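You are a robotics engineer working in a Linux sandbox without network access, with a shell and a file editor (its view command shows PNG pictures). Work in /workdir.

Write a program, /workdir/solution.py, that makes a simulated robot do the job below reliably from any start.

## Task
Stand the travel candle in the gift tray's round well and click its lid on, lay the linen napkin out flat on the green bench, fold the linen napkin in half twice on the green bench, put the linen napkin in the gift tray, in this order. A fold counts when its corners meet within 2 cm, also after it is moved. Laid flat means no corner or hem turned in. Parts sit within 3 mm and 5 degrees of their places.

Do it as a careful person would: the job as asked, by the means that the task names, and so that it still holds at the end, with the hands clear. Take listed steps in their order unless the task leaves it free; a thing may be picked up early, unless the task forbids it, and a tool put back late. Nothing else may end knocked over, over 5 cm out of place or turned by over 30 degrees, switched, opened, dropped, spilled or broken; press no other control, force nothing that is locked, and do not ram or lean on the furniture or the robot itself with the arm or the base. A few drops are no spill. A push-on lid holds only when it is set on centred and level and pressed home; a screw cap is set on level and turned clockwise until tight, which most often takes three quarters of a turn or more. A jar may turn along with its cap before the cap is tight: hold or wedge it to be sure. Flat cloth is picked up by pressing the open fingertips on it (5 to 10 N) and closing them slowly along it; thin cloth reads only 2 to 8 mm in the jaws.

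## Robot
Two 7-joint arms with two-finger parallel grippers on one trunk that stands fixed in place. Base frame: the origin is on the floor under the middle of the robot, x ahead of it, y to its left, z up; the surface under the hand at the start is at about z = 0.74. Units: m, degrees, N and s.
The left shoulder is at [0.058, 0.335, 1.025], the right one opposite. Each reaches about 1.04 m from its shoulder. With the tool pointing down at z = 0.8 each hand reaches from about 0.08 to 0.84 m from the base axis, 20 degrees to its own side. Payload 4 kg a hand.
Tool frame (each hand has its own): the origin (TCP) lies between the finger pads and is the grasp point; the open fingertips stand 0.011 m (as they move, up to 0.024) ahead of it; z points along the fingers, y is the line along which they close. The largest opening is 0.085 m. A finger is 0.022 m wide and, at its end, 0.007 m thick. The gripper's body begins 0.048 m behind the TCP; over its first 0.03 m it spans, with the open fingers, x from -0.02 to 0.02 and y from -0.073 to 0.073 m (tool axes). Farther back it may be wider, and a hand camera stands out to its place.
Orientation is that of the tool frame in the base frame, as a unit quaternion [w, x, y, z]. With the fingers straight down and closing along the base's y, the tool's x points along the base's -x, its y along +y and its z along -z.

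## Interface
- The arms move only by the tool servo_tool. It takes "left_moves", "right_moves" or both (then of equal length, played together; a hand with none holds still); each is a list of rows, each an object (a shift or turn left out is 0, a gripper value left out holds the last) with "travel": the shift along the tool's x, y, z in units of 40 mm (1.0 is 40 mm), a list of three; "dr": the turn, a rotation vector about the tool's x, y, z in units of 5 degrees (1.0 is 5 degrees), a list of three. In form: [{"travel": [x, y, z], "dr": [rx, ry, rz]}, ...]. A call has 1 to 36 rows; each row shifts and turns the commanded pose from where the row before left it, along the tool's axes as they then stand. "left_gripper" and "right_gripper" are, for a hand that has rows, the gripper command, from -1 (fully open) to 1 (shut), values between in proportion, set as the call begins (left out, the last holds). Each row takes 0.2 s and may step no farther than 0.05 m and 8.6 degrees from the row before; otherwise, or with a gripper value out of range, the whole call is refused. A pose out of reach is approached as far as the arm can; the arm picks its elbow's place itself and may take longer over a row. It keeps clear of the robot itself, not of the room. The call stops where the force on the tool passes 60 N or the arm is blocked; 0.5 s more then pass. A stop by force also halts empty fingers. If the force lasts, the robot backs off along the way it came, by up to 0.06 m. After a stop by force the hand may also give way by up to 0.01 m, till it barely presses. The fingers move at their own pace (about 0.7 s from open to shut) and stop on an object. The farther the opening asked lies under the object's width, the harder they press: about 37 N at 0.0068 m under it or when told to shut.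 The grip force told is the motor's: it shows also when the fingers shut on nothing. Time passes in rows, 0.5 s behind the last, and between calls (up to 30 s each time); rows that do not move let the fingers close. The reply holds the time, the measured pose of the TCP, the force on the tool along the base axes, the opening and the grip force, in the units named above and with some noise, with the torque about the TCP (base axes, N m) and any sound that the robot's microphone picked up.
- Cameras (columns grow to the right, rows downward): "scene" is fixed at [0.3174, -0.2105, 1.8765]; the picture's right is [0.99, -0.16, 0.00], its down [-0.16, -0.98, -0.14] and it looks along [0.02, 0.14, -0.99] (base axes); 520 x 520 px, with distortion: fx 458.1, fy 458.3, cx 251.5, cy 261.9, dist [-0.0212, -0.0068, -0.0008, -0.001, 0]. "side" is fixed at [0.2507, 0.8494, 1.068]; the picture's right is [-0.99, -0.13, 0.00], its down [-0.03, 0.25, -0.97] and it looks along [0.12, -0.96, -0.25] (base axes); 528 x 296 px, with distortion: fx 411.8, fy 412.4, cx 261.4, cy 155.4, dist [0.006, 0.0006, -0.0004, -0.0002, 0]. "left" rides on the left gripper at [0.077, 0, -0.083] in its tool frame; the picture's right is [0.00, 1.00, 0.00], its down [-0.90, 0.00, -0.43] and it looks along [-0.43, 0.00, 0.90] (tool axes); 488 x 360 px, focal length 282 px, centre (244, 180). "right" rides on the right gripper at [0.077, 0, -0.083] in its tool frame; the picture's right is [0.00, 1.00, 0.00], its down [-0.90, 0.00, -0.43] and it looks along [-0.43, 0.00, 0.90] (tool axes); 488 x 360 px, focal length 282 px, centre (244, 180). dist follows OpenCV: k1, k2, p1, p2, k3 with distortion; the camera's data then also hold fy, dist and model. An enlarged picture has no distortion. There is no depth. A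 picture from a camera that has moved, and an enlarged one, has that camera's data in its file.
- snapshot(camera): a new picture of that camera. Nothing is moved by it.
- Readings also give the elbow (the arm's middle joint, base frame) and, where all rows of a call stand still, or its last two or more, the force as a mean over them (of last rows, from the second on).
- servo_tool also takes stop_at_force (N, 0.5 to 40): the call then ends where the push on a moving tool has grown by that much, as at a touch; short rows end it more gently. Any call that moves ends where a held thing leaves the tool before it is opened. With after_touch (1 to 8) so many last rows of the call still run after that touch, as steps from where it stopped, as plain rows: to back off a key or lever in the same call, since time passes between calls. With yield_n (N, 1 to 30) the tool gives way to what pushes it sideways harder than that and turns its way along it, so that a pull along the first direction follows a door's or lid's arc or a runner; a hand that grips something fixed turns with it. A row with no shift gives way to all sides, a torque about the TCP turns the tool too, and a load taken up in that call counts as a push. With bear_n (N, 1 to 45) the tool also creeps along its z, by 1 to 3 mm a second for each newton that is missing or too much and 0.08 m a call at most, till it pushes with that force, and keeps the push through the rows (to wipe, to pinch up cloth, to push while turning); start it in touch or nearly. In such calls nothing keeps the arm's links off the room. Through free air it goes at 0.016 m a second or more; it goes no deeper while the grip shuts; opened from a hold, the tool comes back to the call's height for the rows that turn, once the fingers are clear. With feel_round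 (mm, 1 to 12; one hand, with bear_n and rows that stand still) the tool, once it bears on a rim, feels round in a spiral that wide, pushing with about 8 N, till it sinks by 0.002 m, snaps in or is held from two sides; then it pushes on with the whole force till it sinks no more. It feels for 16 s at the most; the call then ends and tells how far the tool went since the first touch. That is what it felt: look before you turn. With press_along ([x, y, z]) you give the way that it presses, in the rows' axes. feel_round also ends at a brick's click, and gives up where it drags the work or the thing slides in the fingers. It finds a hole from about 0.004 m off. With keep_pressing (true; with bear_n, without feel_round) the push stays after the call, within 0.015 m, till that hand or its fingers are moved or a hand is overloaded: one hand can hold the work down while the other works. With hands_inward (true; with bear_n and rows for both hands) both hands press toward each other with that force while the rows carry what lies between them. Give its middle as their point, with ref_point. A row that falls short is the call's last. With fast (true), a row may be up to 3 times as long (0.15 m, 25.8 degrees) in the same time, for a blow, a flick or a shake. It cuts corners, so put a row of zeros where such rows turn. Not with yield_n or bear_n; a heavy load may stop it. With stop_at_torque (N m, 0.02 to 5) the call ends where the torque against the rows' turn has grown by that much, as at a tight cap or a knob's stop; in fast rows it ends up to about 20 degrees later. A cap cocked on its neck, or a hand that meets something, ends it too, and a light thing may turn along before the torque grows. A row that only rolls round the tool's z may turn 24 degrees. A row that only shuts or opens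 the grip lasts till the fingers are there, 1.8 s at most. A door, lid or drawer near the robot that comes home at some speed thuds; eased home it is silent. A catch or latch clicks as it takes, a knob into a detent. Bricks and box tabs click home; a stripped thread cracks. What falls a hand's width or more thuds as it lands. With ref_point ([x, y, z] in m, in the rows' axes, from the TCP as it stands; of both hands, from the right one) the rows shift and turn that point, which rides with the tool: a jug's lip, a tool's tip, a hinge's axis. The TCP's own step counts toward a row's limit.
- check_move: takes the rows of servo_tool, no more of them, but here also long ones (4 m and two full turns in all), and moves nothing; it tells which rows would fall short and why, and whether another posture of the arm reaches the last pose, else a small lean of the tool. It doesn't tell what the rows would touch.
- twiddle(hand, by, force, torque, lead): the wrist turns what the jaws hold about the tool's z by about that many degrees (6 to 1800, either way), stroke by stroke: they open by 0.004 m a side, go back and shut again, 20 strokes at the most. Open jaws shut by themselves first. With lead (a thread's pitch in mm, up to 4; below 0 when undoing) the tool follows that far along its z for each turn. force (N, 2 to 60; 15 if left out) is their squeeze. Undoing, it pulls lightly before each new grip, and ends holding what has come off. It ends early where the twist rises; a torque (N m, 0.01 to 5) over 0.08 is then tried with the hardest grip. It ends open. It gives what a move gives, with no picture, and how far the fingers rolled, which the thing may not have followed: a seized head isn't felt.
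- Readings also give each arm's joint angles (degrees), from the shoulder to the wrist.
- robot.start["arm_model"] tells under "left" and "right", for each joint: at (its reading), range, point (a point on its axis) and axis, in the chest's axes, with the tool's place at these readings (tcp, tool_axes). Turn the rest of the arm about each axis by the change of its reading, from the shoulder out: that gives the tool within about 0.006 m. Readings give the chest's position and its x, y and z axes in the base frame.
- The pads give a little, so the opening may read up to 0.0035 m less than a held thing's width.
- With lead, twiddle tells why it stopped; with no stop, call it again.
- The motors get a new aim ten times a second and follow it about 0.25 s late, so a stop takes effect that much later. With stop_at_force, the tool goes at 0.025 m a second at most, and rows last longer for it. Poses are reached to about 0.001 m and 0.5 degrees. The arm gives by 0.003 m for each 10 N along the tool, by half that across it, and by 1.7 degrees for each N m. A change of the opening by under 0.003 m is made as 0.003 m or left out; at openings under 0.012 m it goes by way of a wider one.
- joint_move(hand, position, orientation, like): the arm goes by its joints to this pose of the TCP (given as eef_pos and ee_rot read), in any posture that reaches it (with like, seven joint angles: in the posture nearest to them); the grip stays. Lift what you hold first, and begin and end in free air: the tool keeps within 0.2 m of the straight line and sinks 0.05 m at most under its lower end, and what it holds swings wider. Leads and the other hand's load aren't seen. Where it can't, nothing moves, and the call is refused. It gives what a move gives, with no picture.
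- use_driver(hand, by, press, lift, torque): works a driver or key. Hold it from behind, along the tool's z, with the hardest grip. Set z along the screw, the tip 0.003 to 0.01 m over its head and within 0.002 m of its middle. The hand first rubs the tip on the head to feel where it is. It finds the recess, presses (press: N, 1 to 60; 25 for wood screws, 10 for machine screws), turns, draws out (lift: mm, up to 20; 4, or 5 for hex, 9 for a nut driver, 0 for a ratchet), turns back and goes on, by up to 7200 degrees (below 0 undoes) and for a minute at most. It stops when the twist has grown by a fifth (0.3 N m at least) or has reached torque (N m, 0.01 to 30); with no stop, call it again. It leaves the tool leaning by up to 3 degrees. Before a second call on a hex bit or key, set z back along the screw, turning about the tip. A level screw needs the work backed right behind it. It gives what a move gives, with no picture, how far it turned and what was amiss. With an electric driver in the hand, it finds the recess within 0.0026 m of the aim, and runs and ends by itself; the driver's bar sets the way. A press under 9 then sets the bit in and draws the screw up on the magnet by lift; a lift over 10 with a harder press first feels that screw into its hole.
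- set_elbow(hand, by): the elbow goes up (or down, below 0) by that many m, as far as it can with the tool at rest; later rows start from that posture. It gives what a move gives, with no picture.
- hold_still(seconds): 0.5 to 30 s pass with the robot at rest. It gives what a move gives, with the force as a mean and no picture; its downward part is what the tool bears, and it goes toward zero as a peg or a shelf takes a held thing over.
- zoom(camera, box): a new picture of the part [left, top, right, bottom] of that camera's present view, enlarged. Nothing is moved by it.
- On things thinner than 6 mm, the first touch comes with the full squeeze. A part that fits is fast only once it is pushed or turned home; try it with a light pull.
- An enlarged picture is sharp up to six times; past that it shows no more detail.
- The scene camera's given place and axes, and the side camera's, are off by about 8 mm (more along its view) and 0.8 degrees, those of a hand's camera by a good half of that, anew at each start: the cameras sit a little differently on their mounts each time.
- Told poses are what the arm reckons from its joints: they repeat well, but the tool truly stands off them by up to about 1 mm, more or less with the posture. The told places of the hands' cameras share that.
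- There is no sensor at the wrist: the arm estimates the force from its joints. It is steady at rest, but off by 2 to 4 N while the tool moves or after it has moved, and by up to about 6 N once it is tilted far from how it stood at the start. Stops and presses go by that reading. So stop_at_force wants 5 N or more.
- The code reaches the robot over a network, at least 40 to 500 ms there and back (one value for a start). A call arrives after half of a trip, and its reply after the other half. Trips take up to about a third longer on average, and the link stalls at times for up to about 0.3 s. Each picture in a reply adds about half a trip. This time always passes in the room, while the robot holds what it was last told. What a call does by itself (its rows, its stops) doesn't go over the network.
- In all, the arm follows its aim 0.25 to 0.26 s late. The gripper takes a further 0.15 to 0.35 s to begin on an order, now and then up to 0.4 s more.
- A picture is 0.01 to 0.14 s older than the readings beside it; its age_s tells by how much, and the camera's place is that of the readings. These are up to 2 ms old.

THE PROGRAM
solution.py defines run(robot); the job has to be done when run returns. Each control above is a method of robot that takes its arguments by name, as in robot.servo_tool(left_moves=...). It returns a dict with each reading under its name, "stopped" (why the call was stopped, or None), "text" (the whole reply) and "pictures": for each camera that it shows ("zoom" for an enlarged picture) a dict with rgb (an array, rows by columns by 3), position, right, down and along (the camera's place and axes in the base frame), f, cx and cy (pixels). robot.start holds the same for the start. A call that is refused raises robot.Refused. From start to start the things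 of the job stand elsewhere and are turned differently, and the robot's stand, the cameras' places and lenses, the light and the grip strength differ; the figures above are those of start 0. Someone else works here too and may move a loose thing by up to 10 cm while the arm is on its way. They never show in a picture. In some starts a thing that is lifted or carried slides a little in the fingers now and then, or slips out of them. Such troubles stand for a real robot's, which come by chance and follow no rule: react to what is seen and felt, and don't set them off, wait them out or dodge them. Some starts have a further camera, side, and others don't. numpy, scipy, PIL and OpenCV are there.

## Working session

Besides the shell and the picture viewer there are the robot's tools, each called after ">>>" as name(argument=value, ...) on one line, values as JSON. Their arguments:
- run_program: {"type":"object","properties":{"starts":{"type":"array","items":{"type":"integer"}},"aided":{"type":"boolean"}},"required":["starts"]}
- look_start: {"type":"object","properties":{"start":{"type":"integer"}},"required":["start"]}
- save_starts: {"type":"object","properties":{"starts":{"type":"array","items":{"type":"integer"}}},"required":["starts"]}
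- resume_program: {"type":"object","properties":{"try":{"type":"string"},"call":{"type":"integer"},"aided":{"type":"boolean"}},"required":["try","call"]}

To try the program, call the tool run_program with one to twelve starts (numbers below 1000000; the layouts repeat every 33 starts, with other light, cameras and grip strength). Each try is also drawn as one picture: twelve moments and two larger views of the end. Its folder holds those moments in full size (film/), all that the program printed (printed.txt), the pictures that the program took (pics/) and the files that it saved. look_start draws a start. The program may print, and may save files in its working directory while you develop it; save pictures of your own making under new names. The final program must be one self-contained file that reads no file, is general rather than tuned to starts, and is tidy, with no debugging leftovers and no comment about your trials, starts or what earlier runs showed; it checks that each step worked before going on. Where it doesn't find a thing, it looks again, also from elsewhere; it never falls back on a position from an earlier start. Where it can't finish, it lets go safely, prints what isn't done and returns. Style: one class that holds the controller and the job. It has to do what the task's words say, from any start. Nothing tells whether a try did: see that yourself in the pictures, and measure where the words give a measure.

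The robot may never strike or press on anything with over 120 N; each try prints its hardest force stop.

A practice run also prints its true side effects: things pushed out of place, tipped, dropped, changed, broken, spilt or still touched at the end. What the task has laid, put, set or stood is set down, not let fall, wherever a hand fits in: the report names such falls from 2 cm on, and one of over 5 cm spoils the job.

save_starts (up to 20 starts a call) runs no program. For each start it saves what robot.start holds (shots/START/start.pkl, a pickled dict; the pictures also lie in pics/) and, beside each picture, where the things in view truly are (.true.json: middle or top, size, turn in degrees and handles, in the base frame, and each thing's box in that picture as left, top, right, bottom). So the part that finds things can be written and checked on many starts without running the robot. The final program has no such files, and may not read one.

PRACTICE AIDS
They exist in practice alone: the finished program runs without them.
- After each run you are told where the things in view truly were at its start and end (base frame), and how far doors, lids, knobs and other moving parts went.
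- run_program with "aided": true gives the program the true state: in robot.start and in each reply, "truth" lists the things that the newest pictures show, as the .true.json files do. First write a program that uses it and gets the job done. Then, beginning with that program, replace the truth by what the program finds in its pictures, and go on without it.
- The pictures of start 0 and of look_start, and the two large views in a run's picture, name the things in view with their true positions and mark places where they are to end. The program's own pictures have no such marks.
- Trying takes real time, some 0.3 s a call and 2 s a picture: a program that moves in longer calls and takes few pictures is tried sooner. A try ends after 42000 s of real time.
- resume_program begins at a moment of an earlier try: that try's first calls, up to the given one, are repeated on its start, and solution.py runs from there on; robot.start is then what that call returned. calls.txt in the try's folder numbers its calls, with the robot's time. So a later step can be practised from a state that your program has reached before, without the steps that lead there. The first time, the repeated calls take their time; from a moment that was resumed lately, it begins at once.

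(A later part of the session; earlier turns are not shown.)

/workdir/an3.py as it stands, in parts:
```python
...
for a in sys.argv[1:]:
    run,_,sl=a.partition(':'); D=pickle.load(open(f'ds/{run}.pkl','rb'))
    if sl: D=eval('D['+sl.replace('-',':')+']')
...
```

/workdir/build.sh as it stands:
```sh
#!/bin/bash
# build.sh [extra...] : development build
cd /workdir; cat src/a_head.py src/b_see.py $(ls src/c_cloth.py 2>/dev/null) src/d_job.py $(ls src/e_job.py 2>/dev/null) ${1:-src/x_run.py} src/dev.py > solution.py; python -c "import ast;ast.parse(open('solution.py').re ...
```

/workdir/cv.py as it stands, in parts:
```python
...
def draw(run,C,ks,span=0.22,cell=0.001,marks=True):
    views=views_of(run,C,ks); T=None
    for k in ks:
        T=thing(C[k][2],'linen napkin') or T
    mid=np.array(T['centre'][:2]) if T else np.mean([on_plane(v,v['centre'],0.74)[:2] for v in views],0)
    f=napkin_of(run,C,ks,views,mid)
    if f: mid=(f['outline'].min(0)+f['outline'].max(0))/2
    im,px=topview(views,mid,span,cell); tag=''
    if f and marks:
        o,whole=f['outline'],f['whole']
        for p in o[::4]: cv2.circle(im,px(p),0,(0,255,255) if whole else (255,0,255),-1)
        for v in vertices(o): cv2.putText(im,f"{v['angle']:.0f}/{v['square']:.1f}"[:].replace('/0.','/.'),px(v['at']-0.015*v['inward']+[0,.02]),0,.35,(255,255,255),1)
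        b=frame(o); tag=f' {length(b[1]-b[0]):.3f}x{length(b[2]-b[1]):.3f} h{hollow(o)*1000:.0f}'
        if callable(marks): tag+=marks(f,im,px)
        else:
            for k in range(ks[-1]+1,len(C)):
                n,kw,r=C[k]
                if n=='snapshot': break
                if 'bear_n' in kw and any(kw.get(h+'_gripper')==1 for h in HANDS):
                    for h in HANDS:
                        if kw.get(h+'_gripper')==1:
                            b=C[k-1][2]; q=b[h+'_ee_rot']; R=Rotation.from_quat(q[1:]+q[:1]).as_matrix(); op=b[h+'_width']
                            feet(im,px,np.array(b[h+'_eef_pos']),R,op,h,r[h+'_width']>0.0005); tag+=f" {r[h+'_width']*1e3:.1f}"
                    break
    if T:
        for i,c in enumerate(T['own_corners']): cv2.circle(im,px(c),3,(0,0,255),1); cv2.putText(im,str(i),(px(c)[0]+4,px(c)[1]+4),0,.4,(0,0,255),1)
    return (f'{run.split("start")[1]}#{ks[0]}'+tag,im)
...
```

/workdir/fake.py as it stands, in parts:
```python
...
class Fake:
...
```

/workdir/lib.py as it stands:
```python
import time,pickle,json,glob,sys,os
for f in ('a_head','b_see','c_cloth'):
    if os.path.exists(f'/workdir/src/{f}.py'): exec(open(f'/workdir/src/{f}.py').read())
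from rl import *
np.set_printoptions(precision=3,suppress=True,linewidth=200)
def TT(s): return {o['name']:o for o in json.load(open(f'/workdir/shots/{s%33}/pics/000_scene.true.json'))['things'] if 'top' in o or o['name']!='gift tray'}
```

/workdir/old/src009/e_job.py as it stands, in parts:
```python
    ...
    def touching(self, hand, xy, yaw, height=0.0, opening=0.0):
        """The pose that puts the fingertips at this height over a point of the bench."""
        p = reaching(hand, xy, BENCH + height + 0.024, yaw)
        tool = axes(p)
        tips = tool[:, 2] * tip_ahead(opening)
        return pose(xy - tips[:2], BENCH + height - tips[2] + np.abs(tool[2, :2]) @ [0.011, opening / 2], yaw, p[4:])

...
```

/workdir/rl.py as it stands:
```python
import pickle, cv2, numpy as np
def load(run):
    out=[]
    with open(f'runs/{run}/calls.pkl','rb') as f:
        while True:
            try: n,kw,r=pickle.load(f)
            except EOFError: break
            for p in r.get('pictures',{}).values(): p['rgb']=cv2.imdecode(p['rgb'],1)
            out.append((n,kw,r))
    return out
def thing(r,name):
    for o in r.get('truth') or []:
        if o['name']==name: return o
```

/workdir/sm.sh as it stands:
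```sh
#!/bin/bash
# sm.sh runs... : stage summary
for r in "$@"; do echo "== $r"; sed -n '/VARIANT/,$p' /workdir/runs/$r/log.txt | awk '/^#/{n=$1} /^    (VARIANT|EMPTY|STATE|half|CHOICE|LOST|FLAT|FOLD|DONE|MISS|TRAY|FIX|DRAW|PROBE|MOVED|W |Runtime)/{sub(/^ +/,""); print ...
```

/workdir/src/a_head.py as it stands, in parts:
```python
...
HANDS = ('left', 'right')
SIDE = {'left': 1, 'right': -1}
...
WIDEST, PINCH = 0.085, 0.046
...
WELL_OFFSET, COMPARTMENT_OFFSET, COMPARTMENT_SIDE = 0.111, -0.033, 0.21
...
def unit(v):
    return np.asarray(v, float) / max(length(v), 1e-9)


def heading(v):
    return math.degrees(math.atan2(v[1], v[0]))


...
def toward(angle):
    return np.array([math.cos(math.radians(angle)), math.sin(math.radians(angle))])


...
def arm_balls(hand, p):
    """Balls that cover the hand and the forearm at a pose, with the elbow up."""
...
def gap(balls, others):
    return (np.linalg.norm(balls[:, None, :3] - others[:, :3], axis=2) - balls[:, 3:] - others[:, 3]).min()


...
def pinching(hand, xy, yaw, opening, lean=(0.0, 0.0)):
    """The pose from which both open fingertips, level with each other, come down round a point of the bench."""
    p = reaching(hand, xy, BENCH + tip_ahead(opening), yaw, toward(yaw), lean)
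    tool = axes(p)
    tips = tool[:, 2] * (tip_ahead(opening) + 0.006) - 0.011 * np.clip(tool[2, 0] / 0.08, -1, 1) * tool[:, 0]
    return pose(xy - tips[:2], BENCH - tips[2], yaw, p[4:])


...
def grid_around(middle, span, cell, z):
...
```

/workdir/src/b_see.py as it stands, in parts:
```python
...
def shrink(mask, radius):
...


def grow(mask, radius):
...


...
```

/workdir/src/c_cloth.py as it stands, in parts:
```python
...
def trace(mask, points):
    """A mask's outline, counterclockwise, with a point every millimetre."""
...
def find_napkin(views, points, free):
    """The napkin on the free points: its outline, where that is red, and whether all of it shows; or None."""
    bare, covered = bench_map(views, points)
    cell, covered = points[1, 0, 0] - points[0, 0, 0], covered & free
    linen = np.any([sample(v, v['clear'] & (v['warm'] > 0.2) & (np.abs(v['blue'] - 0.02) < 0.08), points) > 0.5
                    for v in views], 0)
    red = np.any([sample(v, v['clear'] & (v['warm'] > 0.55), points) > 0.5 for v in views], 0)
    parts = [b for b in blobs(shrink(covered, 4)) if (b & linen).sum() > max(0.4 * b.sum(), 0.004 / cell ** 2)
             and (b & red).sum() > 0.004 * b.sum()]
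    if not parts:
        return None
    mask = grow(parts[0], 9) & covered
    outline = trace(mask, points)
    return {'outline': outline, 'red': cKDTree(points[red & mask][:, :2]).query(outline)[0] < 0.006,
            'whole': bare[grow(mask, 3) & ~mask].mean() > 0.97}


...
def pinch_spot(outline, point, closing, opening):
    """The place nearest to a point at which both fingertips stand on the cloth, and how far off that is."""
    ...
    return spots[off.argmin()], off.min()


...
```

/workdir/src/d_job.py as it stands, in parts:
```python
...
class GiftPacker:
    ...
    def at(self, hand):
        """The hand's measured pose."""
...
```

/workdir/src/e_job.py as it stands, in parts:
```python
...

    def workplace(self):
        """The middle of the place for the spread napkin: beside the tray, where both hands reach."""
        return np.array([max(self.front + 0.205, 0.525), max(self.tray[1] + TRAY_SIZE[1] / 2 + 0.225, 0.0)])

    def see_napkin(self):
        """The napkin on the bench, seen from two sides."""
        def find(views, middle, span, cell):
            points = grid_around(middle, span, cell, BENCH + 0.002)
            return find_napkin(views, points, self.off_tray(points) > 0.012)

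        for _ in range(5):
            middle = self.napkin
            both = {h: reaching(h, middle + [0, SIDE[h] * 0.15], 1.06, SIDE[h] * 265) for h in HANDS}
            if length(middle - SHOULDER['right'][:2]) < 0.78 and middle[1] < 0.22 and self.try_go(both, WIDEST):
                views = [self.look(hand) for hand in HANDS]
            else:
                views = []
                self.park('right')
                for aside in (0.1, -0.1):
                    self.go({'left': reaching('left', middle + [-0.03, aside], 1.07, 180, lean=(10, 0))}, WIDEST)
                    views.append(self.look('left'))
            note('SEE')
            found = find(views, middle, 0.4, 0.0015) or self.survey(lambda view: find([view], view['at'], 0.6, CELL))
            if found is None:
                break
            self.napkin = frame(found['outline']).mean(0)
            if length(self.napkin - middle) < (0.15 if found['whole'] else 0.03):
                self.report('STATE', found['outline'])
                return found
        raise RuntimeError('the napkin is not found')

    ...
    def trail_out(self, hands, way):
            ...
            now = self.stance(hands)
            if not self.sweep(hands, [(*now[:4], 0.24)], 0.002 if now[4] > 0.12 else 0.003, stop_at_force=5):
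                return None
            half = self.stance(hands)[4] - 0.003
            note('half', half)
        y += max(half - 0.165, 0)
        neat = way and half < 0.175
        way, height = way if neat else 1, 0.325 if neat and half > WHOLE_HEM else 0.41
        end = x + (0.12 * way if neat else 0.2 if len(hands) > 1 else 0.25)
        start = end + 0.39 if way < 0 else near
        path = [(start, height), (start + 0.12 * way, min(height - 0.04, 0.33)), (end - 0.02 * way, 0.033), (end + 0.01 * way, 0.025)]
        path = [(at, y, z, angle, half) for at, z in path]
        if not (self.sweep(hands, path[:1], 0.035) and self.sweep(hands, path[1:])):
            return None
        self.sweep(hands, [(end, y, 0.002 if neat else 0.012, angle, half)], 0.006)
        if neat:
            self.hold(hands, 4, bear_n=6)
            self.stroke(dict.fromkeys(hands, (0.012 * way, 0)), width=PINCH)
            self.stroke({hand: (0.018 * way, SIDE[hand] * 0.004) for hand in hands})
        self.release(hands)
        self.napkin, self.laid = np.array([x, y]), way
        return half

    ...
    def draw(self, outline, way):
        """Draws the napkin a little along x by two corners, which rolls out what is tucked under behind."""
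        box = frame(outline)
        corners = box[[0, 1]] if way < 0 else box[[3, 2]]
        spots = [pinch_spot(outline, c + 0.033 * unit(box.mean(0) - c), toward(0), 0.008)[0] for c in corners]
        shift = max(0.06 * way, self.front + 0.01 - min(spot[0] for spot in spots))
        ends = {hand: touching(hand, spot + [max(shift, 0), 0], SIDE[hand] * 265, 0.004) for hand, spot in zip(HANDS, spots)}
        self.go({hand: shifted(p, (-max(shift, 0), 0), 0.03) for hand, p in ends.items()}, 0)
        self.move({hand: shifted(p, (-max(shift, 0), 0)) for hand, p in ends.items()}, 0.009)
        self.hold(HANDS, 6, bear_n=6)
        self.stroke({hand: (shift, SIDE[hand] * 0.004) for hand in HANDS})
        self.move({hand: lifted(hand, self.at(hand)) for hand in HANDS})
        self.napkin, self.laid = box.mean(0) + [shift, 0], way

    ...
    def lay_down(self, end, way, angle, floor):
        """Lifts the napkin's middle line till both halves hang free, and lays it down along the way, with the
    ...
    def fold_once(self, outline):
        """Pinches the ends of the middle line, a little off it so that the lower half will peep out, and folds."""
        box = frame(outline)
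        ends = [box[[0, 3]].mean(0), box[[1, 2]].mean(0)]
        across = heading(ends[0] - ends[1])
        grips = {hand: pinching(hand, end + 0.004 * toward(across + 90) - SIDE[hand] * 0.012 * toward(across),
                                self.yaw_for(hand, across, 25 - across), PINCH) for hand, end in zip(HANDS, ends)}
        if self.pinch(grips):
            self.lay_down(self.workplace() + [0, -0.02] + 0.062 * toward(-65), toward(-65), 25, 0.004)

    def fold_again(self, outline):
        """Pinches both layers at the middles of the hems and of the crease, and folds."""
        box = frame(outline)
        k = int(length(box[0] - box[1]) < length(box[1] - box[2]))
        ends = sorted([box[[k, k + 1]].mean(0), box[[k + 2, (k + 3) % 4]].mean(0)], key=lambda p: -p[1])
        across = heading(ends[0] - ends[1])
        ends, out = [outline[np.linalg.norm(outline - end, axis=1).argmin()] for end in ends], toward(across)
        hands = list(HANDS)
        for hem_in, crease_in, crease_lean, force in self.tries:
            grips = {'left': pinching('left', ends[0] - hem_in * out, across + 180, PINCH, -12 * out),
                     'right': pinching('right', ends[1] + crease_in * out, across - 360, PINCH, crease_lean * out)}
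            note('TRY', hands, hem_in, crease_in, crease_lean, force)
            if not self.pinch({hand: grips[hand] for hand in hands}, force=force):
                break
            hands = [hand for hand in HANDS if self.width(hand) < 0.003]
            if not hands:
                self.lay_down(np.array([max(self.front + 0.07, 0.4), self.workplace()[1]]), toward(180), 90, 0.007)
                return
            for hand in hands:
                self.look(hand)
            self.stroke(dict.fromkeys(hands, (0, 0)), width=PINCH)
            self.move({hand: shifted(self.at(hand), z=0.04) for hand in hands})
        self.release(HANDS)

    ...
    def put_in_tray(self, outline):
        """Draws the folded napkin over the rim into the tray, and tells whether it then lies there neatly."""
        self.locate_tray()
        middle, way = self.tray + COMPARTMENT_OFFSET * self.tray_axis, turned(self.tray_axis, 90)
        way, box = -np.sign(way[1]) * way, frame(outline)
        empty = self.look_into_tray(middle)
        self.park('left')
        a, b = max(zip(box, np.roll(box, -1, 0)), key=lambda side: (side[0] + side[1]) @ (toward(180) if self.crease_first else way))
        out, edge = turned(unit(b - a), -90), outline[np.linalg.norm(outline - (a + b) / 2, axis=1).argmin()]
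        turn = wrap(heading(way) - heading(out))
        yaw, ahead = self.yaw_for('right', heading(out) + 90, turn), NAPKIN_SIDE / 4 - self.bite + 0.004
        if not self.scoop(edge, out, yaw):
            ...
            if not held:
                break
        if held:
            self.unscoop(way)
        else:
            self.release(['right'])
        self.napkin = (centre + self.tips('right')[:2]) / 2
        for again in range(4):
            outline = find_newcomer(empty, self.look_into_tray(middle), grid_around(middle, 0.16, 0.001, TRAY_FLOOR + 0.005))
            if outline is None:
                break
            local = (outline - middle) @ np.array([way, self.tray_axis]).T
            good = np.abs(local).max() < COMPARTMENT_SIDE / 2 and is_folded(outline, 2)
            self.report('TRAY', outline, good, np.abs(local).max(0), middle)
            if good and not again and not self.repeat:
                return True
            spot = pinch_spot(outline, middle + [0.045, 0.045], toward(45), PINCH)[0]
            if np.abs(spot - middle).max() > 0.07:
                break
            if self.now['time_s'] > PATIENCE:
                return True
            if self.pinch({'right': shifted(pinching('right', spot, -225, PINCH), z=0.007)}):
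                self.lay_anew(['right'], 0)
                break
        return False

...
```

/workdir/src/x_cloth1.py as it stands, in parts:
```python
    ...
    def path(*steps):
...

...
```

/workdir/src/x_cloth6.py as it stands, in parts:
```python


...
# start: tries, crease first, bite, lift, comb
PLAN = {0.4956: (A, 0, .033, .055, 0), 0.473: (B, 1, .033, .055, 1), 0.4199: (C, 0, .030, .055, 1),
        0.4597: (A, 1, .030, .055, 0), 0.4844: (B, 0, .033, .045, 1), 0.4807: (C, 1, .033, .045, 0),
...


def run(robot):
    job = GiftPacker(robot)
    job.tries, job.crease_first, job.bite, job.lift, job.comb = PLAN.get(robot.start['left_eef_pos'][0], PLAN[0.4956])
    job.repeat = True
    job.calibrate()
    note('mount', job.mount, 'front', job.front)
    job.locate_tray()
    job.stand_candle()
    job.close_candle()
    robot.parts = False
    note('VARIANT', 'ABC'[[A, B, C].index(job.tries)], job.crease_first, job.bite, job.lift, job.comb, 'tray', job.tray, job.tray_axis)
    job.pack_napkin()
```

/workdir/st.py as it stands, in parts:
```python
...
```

View /workdir/v/m.png

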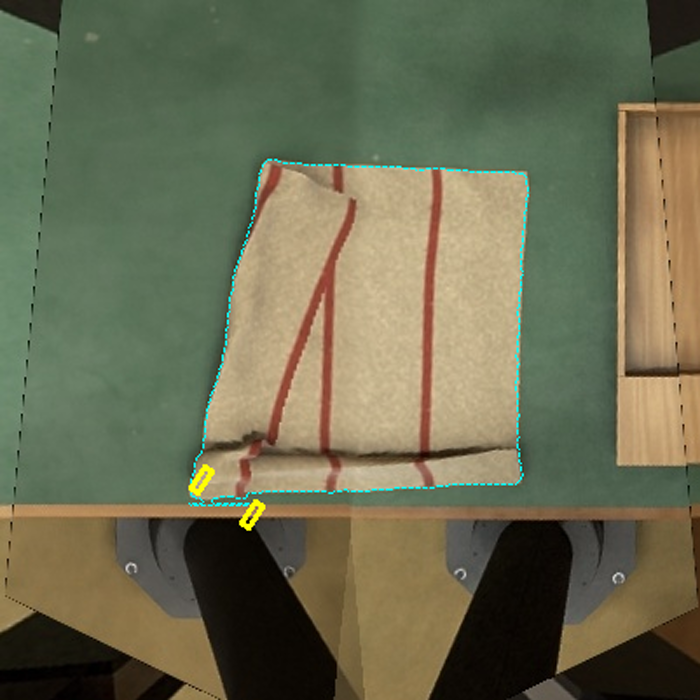

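```bash
cd /workdir && python - <<'E'
s=open('src/c_cloth.py').read()
s=s.replace("mask = grow(parts[0], 9) & covered","mask = grow(parts[0], 9) & grow(shrink(covered, 2), 3) & covered")
open('src/c_cloth.py','w').write(s)
s=open('src/e_job.py').read()
s=s.replace("SIDE[h] * 0.15], 1.06","SIDE[h] * 0.13], 1.06")
s=s.replace("end = x + (0.12 * way if neat else 0.2 if len(hands) > 1 else 0.25)","end = x + (0.14 * way + 0.02 if neat else 0.2 if len(hands) > 1 else 0.25)")
s=s.replace("shift = max(0.06 * way, self.front + 0.01 - min(spot[0] for spot in spots))","shift = np.clip(self.front + 0.022 - outline[:, 0].min(), 0.06 * way, 0.06 if way > 0 else -0.012)")
s=s.replace("self.napkin, self.laid = np.array([x, y]), way","self.napkin, self.laid = np.array([x + 0.02 + 0.02 * way, y]), way")
open('src/e_job.py','w').write(s)
E
./build.sh src/x_cloth6.py && cat > h.py <<'E'
import sys; sys.path.insert(0,'/workdir')
from cv import *
from st import groups
from fake import G,Fake,load
J=G['GiftPacker']
def outl(run,i): return pickle.load(open(f'ds/{run}.pkl','rb'))[i]['napkin']
def rect(c,a,b,t=0):
    pts=grid_around(c,.3,.0015,0); d=pts[...,:2]-c; o=trace((abs(d@toward(t))<a/2)&(abs(d@toward(t+90))<b/2),pts); return {'outline':o,'red':np.zeros(len(o),bool),'whole':True}
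FRONT=float(sys.argv[1]); TY=float(sys.argv[2]); X=max(FRONT+.205,.525); Y=max(TY+.336,0)
def cal(s): s.front=FRONT; s.well=np.array([FRONT+.08,TY]); s.tray=s.well+[.111,0]; s.tray_axis=np.array([-1.,0])
J.calibrate=cal
for n in ('locate_tray','stand_candle','close_candle'): setattr(J,n,lambda s:None)
J.see_napkin=lambda s:seq.pop(0); J.look=lambda s,h:None; J.report=lambda *a:None
G['find_newcomer']=lambda *a:rect((FRONT+.224,TY),.17,.17)['outline']
o=Fake.servo_tool
def st_(s,**k):
    r=o(s,**k)
    for h in HANDS: r[h+'_width']=max(r[h+'_width'],0.004)
    ps={h:job_at(r,h) for h in HANDS}
    if V: print({a.replace('_moves','').replace('_gripper','G'):(len(b) if 'moves' in a else round(b,2)) for a,b in k.items()},*[np.round(ps[h],3) for h in HANDS if h+'_moves' in k],'gap %.3f'%gap(*[arm_balls(h,ps[h]) for h in HANDS]))
    return r
def job_at(r,h):
    j=J.__new__(J); j.now=r; return j.at(h)
Fake.servo_tool=st_
st=load('008_start2')[0][2]
for x,V in ((0.473,1),(0.4956,0)):
    st=dict(st,left_eef_pos=[x,.2,1.0],right_eef_pos=[.45,-.2,1.0])
    seq=([outl('008_start28',0),outl('012_start27',2)] if not V else [])+[rect((X,Y),.305,.335),rect((X,Y),.305,.335),rect((X,Y),.305,.335),rect((X,Y),.336,.336),rect((X,Y-.02),.336,.168,25),rect((max(FRONT+.07,.4)+.06,Y),.17,.17)]
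    try: G['_run'](Fake(st))
    except IndexError: print('end')
E
python h.py 0.45 -0.335 | cut -c1-200 | awk 'NR>12' | sed 's/  */ /g' | head -120
```

```text
{'left': 6, 'right': 6, 'bear_n': 6} [ 0.777 0.145 0.768 265. 18.458 -4.505] [ 0.776 -0.143 0.768 -265. 19.418 4.789] gap 0.213
{'left': 11, 'right': 11, 'bear_n': 6} [ 0.837 0.149 0.768 265. 18.458 -4.505] [ 0.836 -0.147 0.768 -265. 19.418 4.789] gap 0.221
{'left': 3, 'right': 3} [ 0.837 0.149 0.89 265. 20.425 -4.88 ] [ 0.836 -0.147 0.89 -265. 20.413 4.929] gap 0.224
 CHOICE 6.1032 5.4046 (-1, np.True_)
{'left': 2, 'right': 2, 'leftG': -0.08, 'rightG': -0.08} [ 0.538 0.159 0.807 90. 0. -0. ] [ 0.538 -0.157 0.807 -270. 0. -0. ] gap 0.167
{'left': 2, 'right': 2} [ 0.538 0.159 0.773 90. 0. -0. ] [ 0.538 -0.157 0.773 -270. 0. -0. ] gap 0.167
{'left': 1, 'right': 1} [ 0.538 0.159 0.767 90. 0. -0. ] [ 0.538 -0.157 0.767 -270. 0. -0. ] gap 0.167
{'left': 6, 'right': 6, 'bear_n': 8} [ 0.538 0.159 0.767 90. 0. -0. ] [ 0.538 -0.157 0.767 -270. 0. -0. ] gap 0.167
{'left': 2, 'right': 2, 'bear_n': 8, 'leftG': 1.0, 'rightG': 1.0} [ 0.538 0.159 0.767 90. 0. -0. ] [ 0.538 -0.157 0.767 -270. 0. -0. ] gap 0.167
{'left': 1, 'right': 1} [ 0.538 0.159 0.767 90. 0. -0. ] [ 0.538 -0.157 0.767 -270. 0. -0. ] gap 0.167
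 W 0.004 0.004
{'left': 11, 'right': 11} [ 0.688 0.155 1.144 90. 16.349 -4.658] [ 0.688 -0.153 1.144 -270. 16.336 4.706] gap 0.175
{'left': 36, 'right': 36, 'stop_at_force': 5} [ 0.688 0.181 1.145 90. 15.542 -3.797] [ 0.688 -0.179 1.145 -270. 15.531 3.843] gap 0.223
{'left': 8, 'right': 8, 'stop_at_force': 5} [ 0.688 0.187 1.145 90.001 15.476 -3.655] [ 0.688 -0.185 1.145 -270.001 15.466 3.7 ] gap 0.234
 half 0.1813
{'left': 9, 'right': 9} [ 0.395 0.199 1.174 90.001 -0. -0. ] [ 0.395 -0.164 1.174 -270.001 -0. 0. ] gap 0.212
{'left': 21, 'right': 21} [ 0.856 0.2 0.789 90.001 20.707 -3.499] [ 0.856 -0.166 0.788 -270.001 22.5 4.768] gap 0.229
{'left': 3, 'right': 3} [ 0.847 0.2 0.776 90.002 18.728 -3.204] [ 0.846 -0.166 0.776 -270.001 20.533 4.405] gap 0.228
{'left': 1, 'right': 1, 'leftG': -0.08, 'rightG': -0.08} [ 0.847 0.2 0.776 90.002 18.728 -3.204] [ 0.846 -0.166 0.776 -270.001 20.533 4.405] gap 0.228
{'left': 3, 'right': 3} [ 0.847 0.2 0.89 90.002 20.699 -3.541] [ 0.846 -0.166 0.89 -270.001 21.51 4.615] gap 0.229
 FLAT 
{'left': 2, 'right': 2, 'leftG': -0.08, 'rightG': -0.08} [ 0.65 0.156 0.807 270. 0. 0. ] [ 0.65 -0.155 0.807 -90. 0. 0. ] gap 0.160
{'left': 2, 'right': 2} [ 0.65 0.156 0.773 270. 0. 0. ] [ 0.65 -0.155 0.773 -90. 0. 0. ] gap 0.160
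{'left': 1, 'right': 1} [ 0.65 0.156 0.767 270. 0. 0. ] [ 0.65 -0.155 0.767 -90. 0. 0. ] gap 0.160
{'left': 6, 'right': 6, 'bear_n': 8} [ 0.65 0.156 0.767 270. 0. 0. ] [ 0.65 -0.155 0.767 -90. 0. 0. ] gap 0.160
{'left': 2, 'right': 2, 'bear_n': 8, 'leftG': 1.0, 'rightG': 1.0} [ 0.65 0.156 0.767 270. 0. 0. ] [ 0.65 -0.155 0.767 -90. 0. 0. ] gap 0.160
{'left': 1, 'right': 1} [ 0.65 0.156 0.767 270. 0. 0. ] [ 0.65 -0.155 0.767 -90. 0. 0. ] gap 0.160
 W 0.004 0.004
{'left': 24, 'right': 24} [ 0.681 0.289 0.942 205. 0. 0. ] [ 0.403 0.159 0.942 -155. 0. 0. ] gap 0.037
{'left': 2, 'right': 2} [ 0.681 0.289 0.942 205. 0. 0. ] [ 0.403 0.159 0.942 -155. 0. 0. ] gap 0.037
{'left': 16, 'right': 16} [ 0.811 -0.006 0.769 205. 22.77 -10.321] [ 0.542 -0.14 0.768 -155. 0. 0. ] gap 0.109
{'left': 1, 'right': 1, 'leftG': -0.08, 'rightG': -0.08} [ 0.811 -0.006 0.769 205. 22.77 -10.321] [ 0.542 -0.14 0.768 -155. 0. 0. ] gap 0.109
{'left': 3, 'right': 3} [ 0.811 -0.006 0.89 205. 23.681 -10.734] [ 0.542 -0.14 0.89 -155. 0. 0. ] gap 0.107
 FOLDS 1
 TRY ['left', 'right'] 0.005 0.002 7 8
{'left': 2, 'right': 2, 'leftG': -0.08, 'rightG': -0.08} [ 0.624 0.047 0.809 294.988 5.069 -10.877] [ 0.686 -0.086 0.808 -245.012 -2.957 6.345] gap 0.093
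{'left': 2, 'right': 2} [ 0.624 0.047 0.775 294.988 5.069 -10.877] [ 0.686 -0.086 0.774 -245.012 -2.957 6.345] gap 0.093
{'left': 1, 'right': 1} [ 0.624 0.047 0.769 294.988 5.069 -10.877] [ 0.686 -0.086 0.768 -245.012 -2.957 6.345] gap 0.093
{'left': 6, 'right': 6, 'bear_n': 8} [ 0.624 0.047 0.769 294.988 5.069 -10.877] [ 0.686 -0.086 0.768 -245.012 -2.957 6.345] gap 0.093
{'left': 2, 'right': 2, 'bear_n': 8, 'leftG': 1.0, 'rightG': 1.0} [ 0.624 0.047 0.769 294.988 5.069 -10.877] [ 0.686 -0.086 0.768 -245.012 -2.957 6.345] gap 0.093
{'left': 1, 'right': 1} [ 0.624 0.047 0.769 294.988 5.069 -10.877] [ 0.686 -0.086 0.768 -245.012 -2.957 6.345] gap 0.093
 W 0.004 0.004
{'left': 16, 'right': 16} [ 0.839 0.075 0.942 270.09 26.539 -15.409] [ 0.839 -0.073 0.942 -269.91 26.519 15.469] gap 0.105
{'left': 2, 'right': 2} [ 0.839 0.075 0.942 270.09 26.539 -15.409] [ 0.839 -0.073 0.942 -269.91 26.519 15.469] gap 0.105
{'left': 15, 'right': 15} [ 0.52 0.071 0.773 270.09 -0. -6.482] [ 0.52 -0.069 0.773 -269.91 -0. 6.482] gap 0.076
{'left': 1, 'right': 1, 'leftG': -0.08, 'rightG': -0.08} [ 0.52 0.071 0.773 270.09 -0. -6.482] [ 0.52 -0.069 0.773 -269.91 -0. 6.482] gap 0.076
{'left': 3, 'right': 3} [ 0.52 0.071 0.89 270.09 -0. -0. ] [ 0.52 -0.069 0.89 -269.91 -0. 0. ] gap 0.017
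 FOLDS 2
{'right': 1, 'rightG': -1.0} [ 0.644 -0.335 1. -180. 10. 0. ] gap 0.302
{'right': 2, 'rightG': 0.01} [ 0.506 0.001 0.808 -270. 3.5 -0. ] gap 0.308
{'right': 2} [ 0.506 0.001 0.78 -270. 3.5 0. ] gap 0.305
{'right': 2} [ 0.506 0.001 0.77 -270. 3.5 0. ] gap 0.304
{'right': 7, 'bear_n': 8} [ 0.506 0.001 0.77 -270. 3.5 0. ] gap 0.304
{'right': 2, 'bear_n': 8, 'rightG': 0.2} [ 0.51 0.001 0.77 -270. 3.5 0. ] gap 0.305
{'right': 2, 'bear_n': 8, 'rightG': 0.36} [ 0.514 0.001 0.77 -270. 3.5 0. ] gap 0.306
{'right': 2, 'bear_n': 8, 'rightG': 0.53} [ 0.517 0.001 0.77 -270. 3.5 0. ] gap 0.308
{'right': 2, 'bear_n': 8, 'rightG': 1.0} [ 0.523 0.001 0.77 -270. 3.5 0. ] gap 0.309
{'right': 1} [ 0.523 0.001 0.77 -270. 3.5 0. ] gap 0.309
 W scoop 0.004
{'right': 21} [ 0.674 -0.221 0.82 -180. 0. -0. ] gap 0.565
{'right': 4} [ 0.674 -0.275 0.82 -180. 0. -0. ] gap 0.593
{'right': 9} [ 0.674 -0.39 0.778 -180. 0. -0. ] gap 0.661
{'right': 5, 'bear_n': 5} [ 0.674 -0.39 0.778 -180. 0. -0. ] gap 0.661
{'right': 2, 'bear_n': 5, 'rightG': 0.67} [ 0.674 -0.396 0.778 -180. 0. -0. ] gap 0.664
{'right': 2, 'bear_n': 5, 'rightG': 0.44} [ 0.674 -0.4 0.778 -180. 0. -0. ] gap 0.666
{'right': 9} [ 0.674 -0.421 0.808 -180. 0. -0. ] gap 0.672
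{'right': 2} [ 0.674 -0.421 0.89 -180. 0. -0. ] gap 0.661
{'right': 1, 'rightG': -1.0} [ 0.644 -0.335 1. -180. 10. 0. ] gap 0.590
{'right': 2, 'rightG': -0.08} [ 0.719 -0.29 0.814 -225. 0. -0. ] gap 0.612
{'right': 2} [ 0.719 -0.29 0.78 -225. 0. -0. ] gap 0.615
{'right': 1} [ 0.719 -0.29 0.774 -225. 0. -0. ] gap 0.616
{'right': 6, 'bear_n': 8} [ 0.719 -0.29 0.774 -225. 0. -0. ] gap 0.616
{'right': 2, 'bear_n': 8, 'rightG': 1.0} [ 0.719 -0.29 0.774 -225. 0. -0. ] gap 0.616
{'right': 1} [ 0.719 -0.29 0.774 -225. 0. -0. ] gap 0.616
 W 0.004
{'right': 21} [ 0.395 0.001 1.144 -225. -0. 0. ] gap 0.302
{'right': 1} [ 0.395 0.001 1.174 -225. -0. 0. ] gap 0.306
{'right': 22} [ 0.899 -0.005 0.786 -225. 40.033 15.696] gap 0.461
{'right': 3} [ 0.89 -0.005 0.773 -225. 38.111 15.118] gap 0.459
{'right': 1, 'rightG': -0.08} [ 0.89 -0.005 0.773 -225. 38.111 15.118] gap 0.459
{'right': 3} [ 0.89 -0.005 0.89 -225. 36.252 14.381] gap 0.467
end
 mount {'left': array([0., 0., 0., 0., 0., 0.]), 'right': array([0., 0., 0., 0., 0., 0.])} front 0.45
 VARIANT A 0 0.033 0.055 0 tray [0.641, -0.335] [-1.0, 0.0]
 FOLDS 0
 CHOICE 1.6868 -0.5132 None
 W 0.004
 CHOICE 3.651 2.9013 (-1, np.True_)
 W 0.004 0.004
 half 0.1401
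 DRAW 1
 DRAW -1
 CHOICE 5.5126 4.2145 (1, np.False_)
 W 0.004 0.004
 half 0.168
 FLAT 
 W 0.004 0.004
 FOLDS 1
 TRY ['left', 'right'] 0.005 0.004 2 8
 W 0.004 0.004
 FOLDS 2
 W scoop 0.004
 W 0.004
end
```

```bash
cd /workdir && python - <<'E'
s=open('src/e_job.py').read()
s=s.replace("""                self.lay_down(np.array([max(self.front + 0.07, 0.4), self.workplace()[1]]), toward(180), 90, 0.007)
""","""                way = self.fold_way()
                self.lay_down([self.compartment()[0], self.workplace()[1]] + 0.062 * way, way, 90, 0.007)
""")
s=s.replace("""    def fold_again(self""","""    def fold_way(self):
        \"\"\"The way of the second fold: the one with room for the run-up to the place beside the compartment.\"\"\"
        return toward(0 if self.compartment()[0] > 0.55 else 180)

    def fold_again(self""")
s=s.replace("""    def workplace(self):""","""    def compartment(self):
        return self.tray + COMPARTMENT_OFFSET * self.tray_axis

    def workplace(self):""")
s=s.replace("middle, way = self.tray + COMPARTMENT_OFFSET * self.tray_axis, turned","middle, way = self.compartment(), turned")
s=s.replace("""            spot = pinch_spot(outline, middle + [0.045, 0.045], toward(45), PINCH)[0]
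""","""            corners = -unit(way + self.fold_way())
            spot = pinch_spot(outline, middle + 0.063 * corners, corners, PINCH)[0]
""")
s=s.replace("pinching('right', spot, -225, PINCH)","pinching('right', spot, heading(corners) - 270, PINCH)")
s=s.replace("self.workplace() + [0, -0.02] + 0.062 * toward(-65)","np.array([self.workplace()[0], max(self.workplace()[1] - 0.06, -0.02)]) + 0.062 * toward(-65)")
open('src/e_job.py','w').write(s)
E
cat > /tmp/a.py <<'E'
import sys; sys.path.insert(0,'/workdir')
from lib import *
for s in range(33):
    T=[o for o in json.load(open(f'/workdir/shots/{s}/pics/000_scene.true.json'))['things'] if o['name']=='gift tray' and 'top' in o]
    print(s,T[0]['top'][:2] if T else None,end='; ')
print()
for X in (.525,.6,.66):
  for y in (-.02,.04,.09):
    end=np.array([X,y])+.062*toward(-65); g=[]
    for back in (.33,.287,.2,.1):
        c=end-back*toward(-65)
        g.append(min(gap(*[arm_balls(h,touching(h,c+SIDE[h]*.153*toward(25),yw,.178)) for h,yw in zip(HANDS,(a,b))]) for a in (205,) for b in (-155,)))
    print(X,y,np.round(g,3))
E
python /tmp/a.py
```

```text
0 [0.482, -0.435]; 1 [0.682, -0.335]; 2 [0.432, -0.485]; 3 [0.532, -0.385]; 4 [0.432, -0.435]; 5 [0.582, -0.335]; 6 [0.532, -0.385]; 7 [0.632, -0.285]; 8 [0.482, -0.335]; 9 [0.532, -0.385]; 10 [0.582, -0.535]; 11 [0.532, -0.435]; 12 [0.432, -0.385]; 13 [0.482, -0.435]; 14 [0.632, -0.385]; 15 [0.482, -0.535]; 16 [0.632, -0.485]; 17 [0.632, -0.385]; 18 [0.632, -0.385]; 19 [0.582, -0.435]; 20 [0.482, -0.485]; 21 [0.582, -0.435]; 22 [0.582, -0.335]; 23 [0.532, -0.335]; 24 [0.582, -0.335]; 25 [0.482, -0.435]; 26 [0.532, -0.185]; 27 [0.532, -0.385]; 28 [0.682, -0.335]; 29 [0.532, -0.485]; 30 [0.582, -0.335]; 31 [0.432, -0.385]; 32 [0.482, -0.435]; 
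0.525 -0.02 [0.071 0.079 0.094 0.111]
0.525 0.04 [0.052 0.06  0.075 0.093]
0.525 0.09 [0.038 0.044 0.059 0.077]
0.6 -0.02 [0.051 0.059 0.076 0.099]
0.6 0.04 [0.032 0.039 0.056 0.083]
0.6 0.09 [0.015 0.023 0.04  0.064]
0.66 -0.02 [0.036 0.046 0.072 0.096]
0.66 0.04 [0.015 0.025 0.048 0.075]
0.66 0.09 [0.012 0.008 0.03  0.061]
```

```bash
cd /workdir && python - <<'E'
s=open('src/x_cloth6.py').read()
a=s.index('PLAN = {'); b=s.index('def run(')
s=s[:a]+'''PLAN = {0.4956: (A, 1, .033, .055, 0), 0.473: (B, 0, .033, .055, 1), 0.4199: (C, 1, .030, .055, 1),
        0.4597: (B, 1, .030, .055, 0), 0.4844: (B, 0, .033, .045, 0), 0.4807: (C, 0, .030, .045, 0),
        0.451: (A, 1, .030, .045, 1), 0.4625: (A, 0, .030, .055, 1), 0.4665: (C, 0, .033, .055, 1),
        0.5365: (C, 1, .033, .045, 0), 0.4253: (A, 0, .030, .055, 0), 0.4701: (B, 1, .033, .045, 1)}


'''+s[b:]
open('src/x_cloth6.py','w').write(s)
E
./build.sh src/x_cloth6.py && sed -i 's/rect((max(FRONT+.07,.4)+.06,Y),.17,.17)/rect((FRONT+.224,Y),.17,.17)/' h.py && python h.py 0.45 -0.335 | cut -c1-200 | sed -n '/FOLDS 1/,/end/p' | sed 's/  */ /g' | awk 'NR>8' | head -36;  sed -i 's/((0.473,1),(0.4956,0))/((0.4956,1),(0.473,0))/' h.py; python h.py 0.25 -0.435 | cut -c1-200 | sed -n '/FOLDS 1/,/end/p' | sed 's/  */ /g' | awk 'NR>8' | head -30; sed -i "s/VARIANT|EMPTY/VARIANT|TRY|EMPTY/" sm.sh
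```

```text
 W 0.004 0.004
{'left': 19, 'right': 19} [ 0.406 0.071 0.944 270.09 -0. -6.482] [ 0.406 -0.069 0.944 -269.91 0. 6.482] gap 0.076
{'left': 2, 'right': 2} [ 0.406 0.071 0.944 270.09 -0. -6.482] [ 0.406 -0.069 0.944 -269.91 0. 6.482] gap 0.076
{'left': 16, 'right': 16} [ 0.735 0.072 0.773 270.09 1.861 -7.213] [ 0.735 -0.07 0.773 -269.91 1.86 7.218] gap 0.079
{'left': 1, 'right': 1, 'leftG': -0.08, 'rightG': -0.08} [ 0.735 0.072 0.773 270.09 1.861 -7.213] [ 0.735 -0.07 0.773 -269.91 1.86 7.218] gap 0.079
{'left': 3, 'right': 3} [ 0.735 0.072 0.89 270.09 7.456 -2.899] [ 0.735 -0.07 0.89 -269.91 7.449 2.918] gap 0.049
 FOLDS 2
{'right': 1, 'rightG': -1.0} [ 0.644 -0.335 1. -180. 10. 0. ] gap 0.305
{'right': 2, 'rightG': 0.01} [ 0.674 -0.073 0.808 -180. -0. 3.5 ] gap 0.465
{'right': 2} [ 0.674 -0.073 0.78 -180. -0. 3.5 ] gap 0.463
{'right': 2} [ 0.674 -0.073 0.77 -180. -0. 3.5 ] gap 0.462
{'right': 7, 'bear_n': 8} [ 0.674 -0.073 0.77 -180. -0. 3.5 ] gap 0.462
{'right': 2, 'bear_n': 8, 'rightG': 0.2} [ 0.674 -0.069 0.77 -180. -0. 3.5 ] gap 0.459
{'right': 2, 'bear_n': 8, 'rightG': 0.36} [ 0.674 -0.065 0.77 -180. -0. 3.5 ] gap 0.456
{'right': 2, 'bear_n': 8, 'rightG': 0.53} [ 0.674 -0.062 0.77 -180. -0. 3.5 ] gap 0.454
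{'right': 2, 'bear_n': 8, 'rightG': 1.0} [ 0.674 -0.056 0.77 -180. -0. 3.5 ] gap 0.449
{'right': 1} [ 0.674 -0.056 0.77 -180. -0. 3.5 ] gap 0.449
 W scoop 0.004
{'right': 13} [ 0.674 -0.221 0.82 -180. 0. -0. ] gap 0.565
{'right': 4} [ 0.674 -0.275 0.82 -180. 0. -0. ] gap 0.593
{'right': 9} [ 0.674 -0.39 0.778 -180. 0. -0. ] gap 0.661
{'right': 5, 'bear_n': 5} [ 0.674 -0.39 0.778 -180. 0. -0. ] gap 0.661
{'right': 2, 'bear_n': 5, 'rightG': 0.67} [ 0.674 -0.396 0.778 -180. 0. -0. ] gap 0.664
{'right': 2, 'bear_n': 5, 'rightG': 0.44} [ 0.674 -0.4 0.778 -180. 0. -0. ] gap 0.666
{'right': 9} [ 0.674 -0.421 0.808 -180. 0. -0. ] gap 0.672
{'right': 2} [ 0.674 -0.421 0.89 -180. 0. -0. ] gap 0.661
{'right': 1, 'rightG': -1.0} [ 0.644 -0.335 1. -180. 10. 0. ] gap 0.590
{'right': 2, 'rightG': -0.08} [ 0.629 -0.29 0.814 -135. 0. 0. ] gap 0.592
{'right': 2} [ 0.629 -0.29 0.78 -135. 0. 0. ] gap 0.596
{'right': 1} [ 0.629 -0.29 0.774 -135. 0. 0. ] gap 0.596
{'right': 6, 'bear_n': 8} [ 0.629 -0.29 0.774 -135. 0. 0. ] gap 0.596
{'right': 2, 'bear_n': 8, 'rightG': 1.0} [ 0.629 -0.29 0.774 -135. 0. 0. ] gap 0.596
{'right': 1} [ 0.629 -0.29 0.774 -135. 0. 0. ] gap 0.596
 W 0.004
{'right': 19} [ 0.395 0.001 1.144 -135. -0. 0. ] gap 0.260
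{'right': 1} [ 0.395 0.001 1.174 -135. -0. 0. ] gap 0.256
 W 0.004 0.004
{'left': 17, 'right': 17} [ 0.738 0.074 0.944 270.087 8.39 -9.349] [ 0.738 -0.074 0.944 -269.913 8.39 9.349] gap 0.093
{'left': 2, 'right': 2} [ 0.738 0.074 0.944 270.087 8.39 -9.349] [ 0.738 -0.074 0.944 -269.913 8.39 9.349] gap 0.093
{'left': 16, 'right': 16} [ 0.412 0.072 0.773 270.087 -0. -6.093] [ 0.412 -0.072 0.773 -269.913 -0. 6.093] gap 0.078
{'left': 1, 'right': 1, 'leftG': -0.08, 'rightG': -0.08} [ 0.412 0.072 0.773 270.087 -0. -6.093] [ 0.412 -0.072 0.773 -269.913 -0. 6.093] gap 0.078
{'left': 3, 'right': 3} [ 0.412 0.072 0.89 270.087 -0. 0. ] [ 0.412 -0.072 0.89 -269.913 0. -0. ] gap 0.020
 FOLDS 2
{'right': 1, 'rightG': -1.0} [ 0.444 -0.435 1. -180. 10. 0. ] gap 0.389
{'right': 2, 'rightG': 0.01} [ 0.4 0. 0.808 -270. 3.5 0. ] gap 0.293
{'right': 2} [ 0.4 0. 0.78 -270. 3.5 0. ] gap 0.290
{'right': 2} [ 0.4 0. 0.77 -270. 3.5 0. ] gap 0.289
{'right': 7, 'bear_n': 8} [ 0.4 0. 0.77 -270. 3.5 0. ] gap 0.289
{'right': 2, 'bear_n': 8, 'rightG': 0.2} [ 0.404 0. 0.77 -270. 3.5 0. ] gap 0.289
{'right': 2, 'bear_n': 8, 'rightG': 0.36} [ 0.408 0. 0.77 -270. 3.5 0. ] gap 0.289
{'right': 2, 'bear_n': 8, 'rightG': 0.53} [ 0.411 0. 0.77 -270. 3.5 0. ] gap 0.289
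{'right': 2, 'bear_n': 8, 'rightG': 1.0} [ 0.417 0. 0.77 -270. 3.5 0. ] gap 0.290
{'right': 1} [ 0.417 0. 0.77 -270. 3.5 0. ] gap 0.290
 W scoop 0.004
{'right': 25} [ 0.474 -0.32 0.82 -180. -0. 0. ] gap 0.582
{'right': 4} [ 0.474 -0.375 0.82 -180. -0. 0. ] gap 0.611
{'right': 9} [ 0.474 -0.49 0.778 -180. -0. 0. ] gap 0.690
{'right': 5, 'bear_n': 5} [ 0.474 -0.49 0.778 -180. -0. 0. ] gap 0.690
{'right': 2, 'bear_n': 5, 'rightG': 0.67} [ 0.474 -0.496 0.778 -180. -0. 0. ] gap 0.692
{'right': 2, 'bear_n': 5, 'rightG': 0.44} [ 0.474 -0.5 0.778 -180. -0. 0. ] gap 0.695
{'right': 3} [ 0.474 -0.5 0.89 -180. -0. 0. ] gap 0.651
{'right': 1, 'rightG': -1.0} [ 0.444 -0.435 1. -180. 10. 0. ] gap 0.578
{'right': 2, 'rightG': -0.08} [ 0.519 -0.39 0.814 -225. 0. -0. ] gap 0.627
{'right': 2} [ 0.519 -0.39 0.78 -225. 0. -0. ] gap 0.635
{'right': 1} [ 0.519 -0.39 0.774 -225. 0. -0. ] gap 0.637
{'right': 6, 'bear_n': 8} [ 0.519 -0.39 0.774 -225. 0. -0. ] gap 0.637
```

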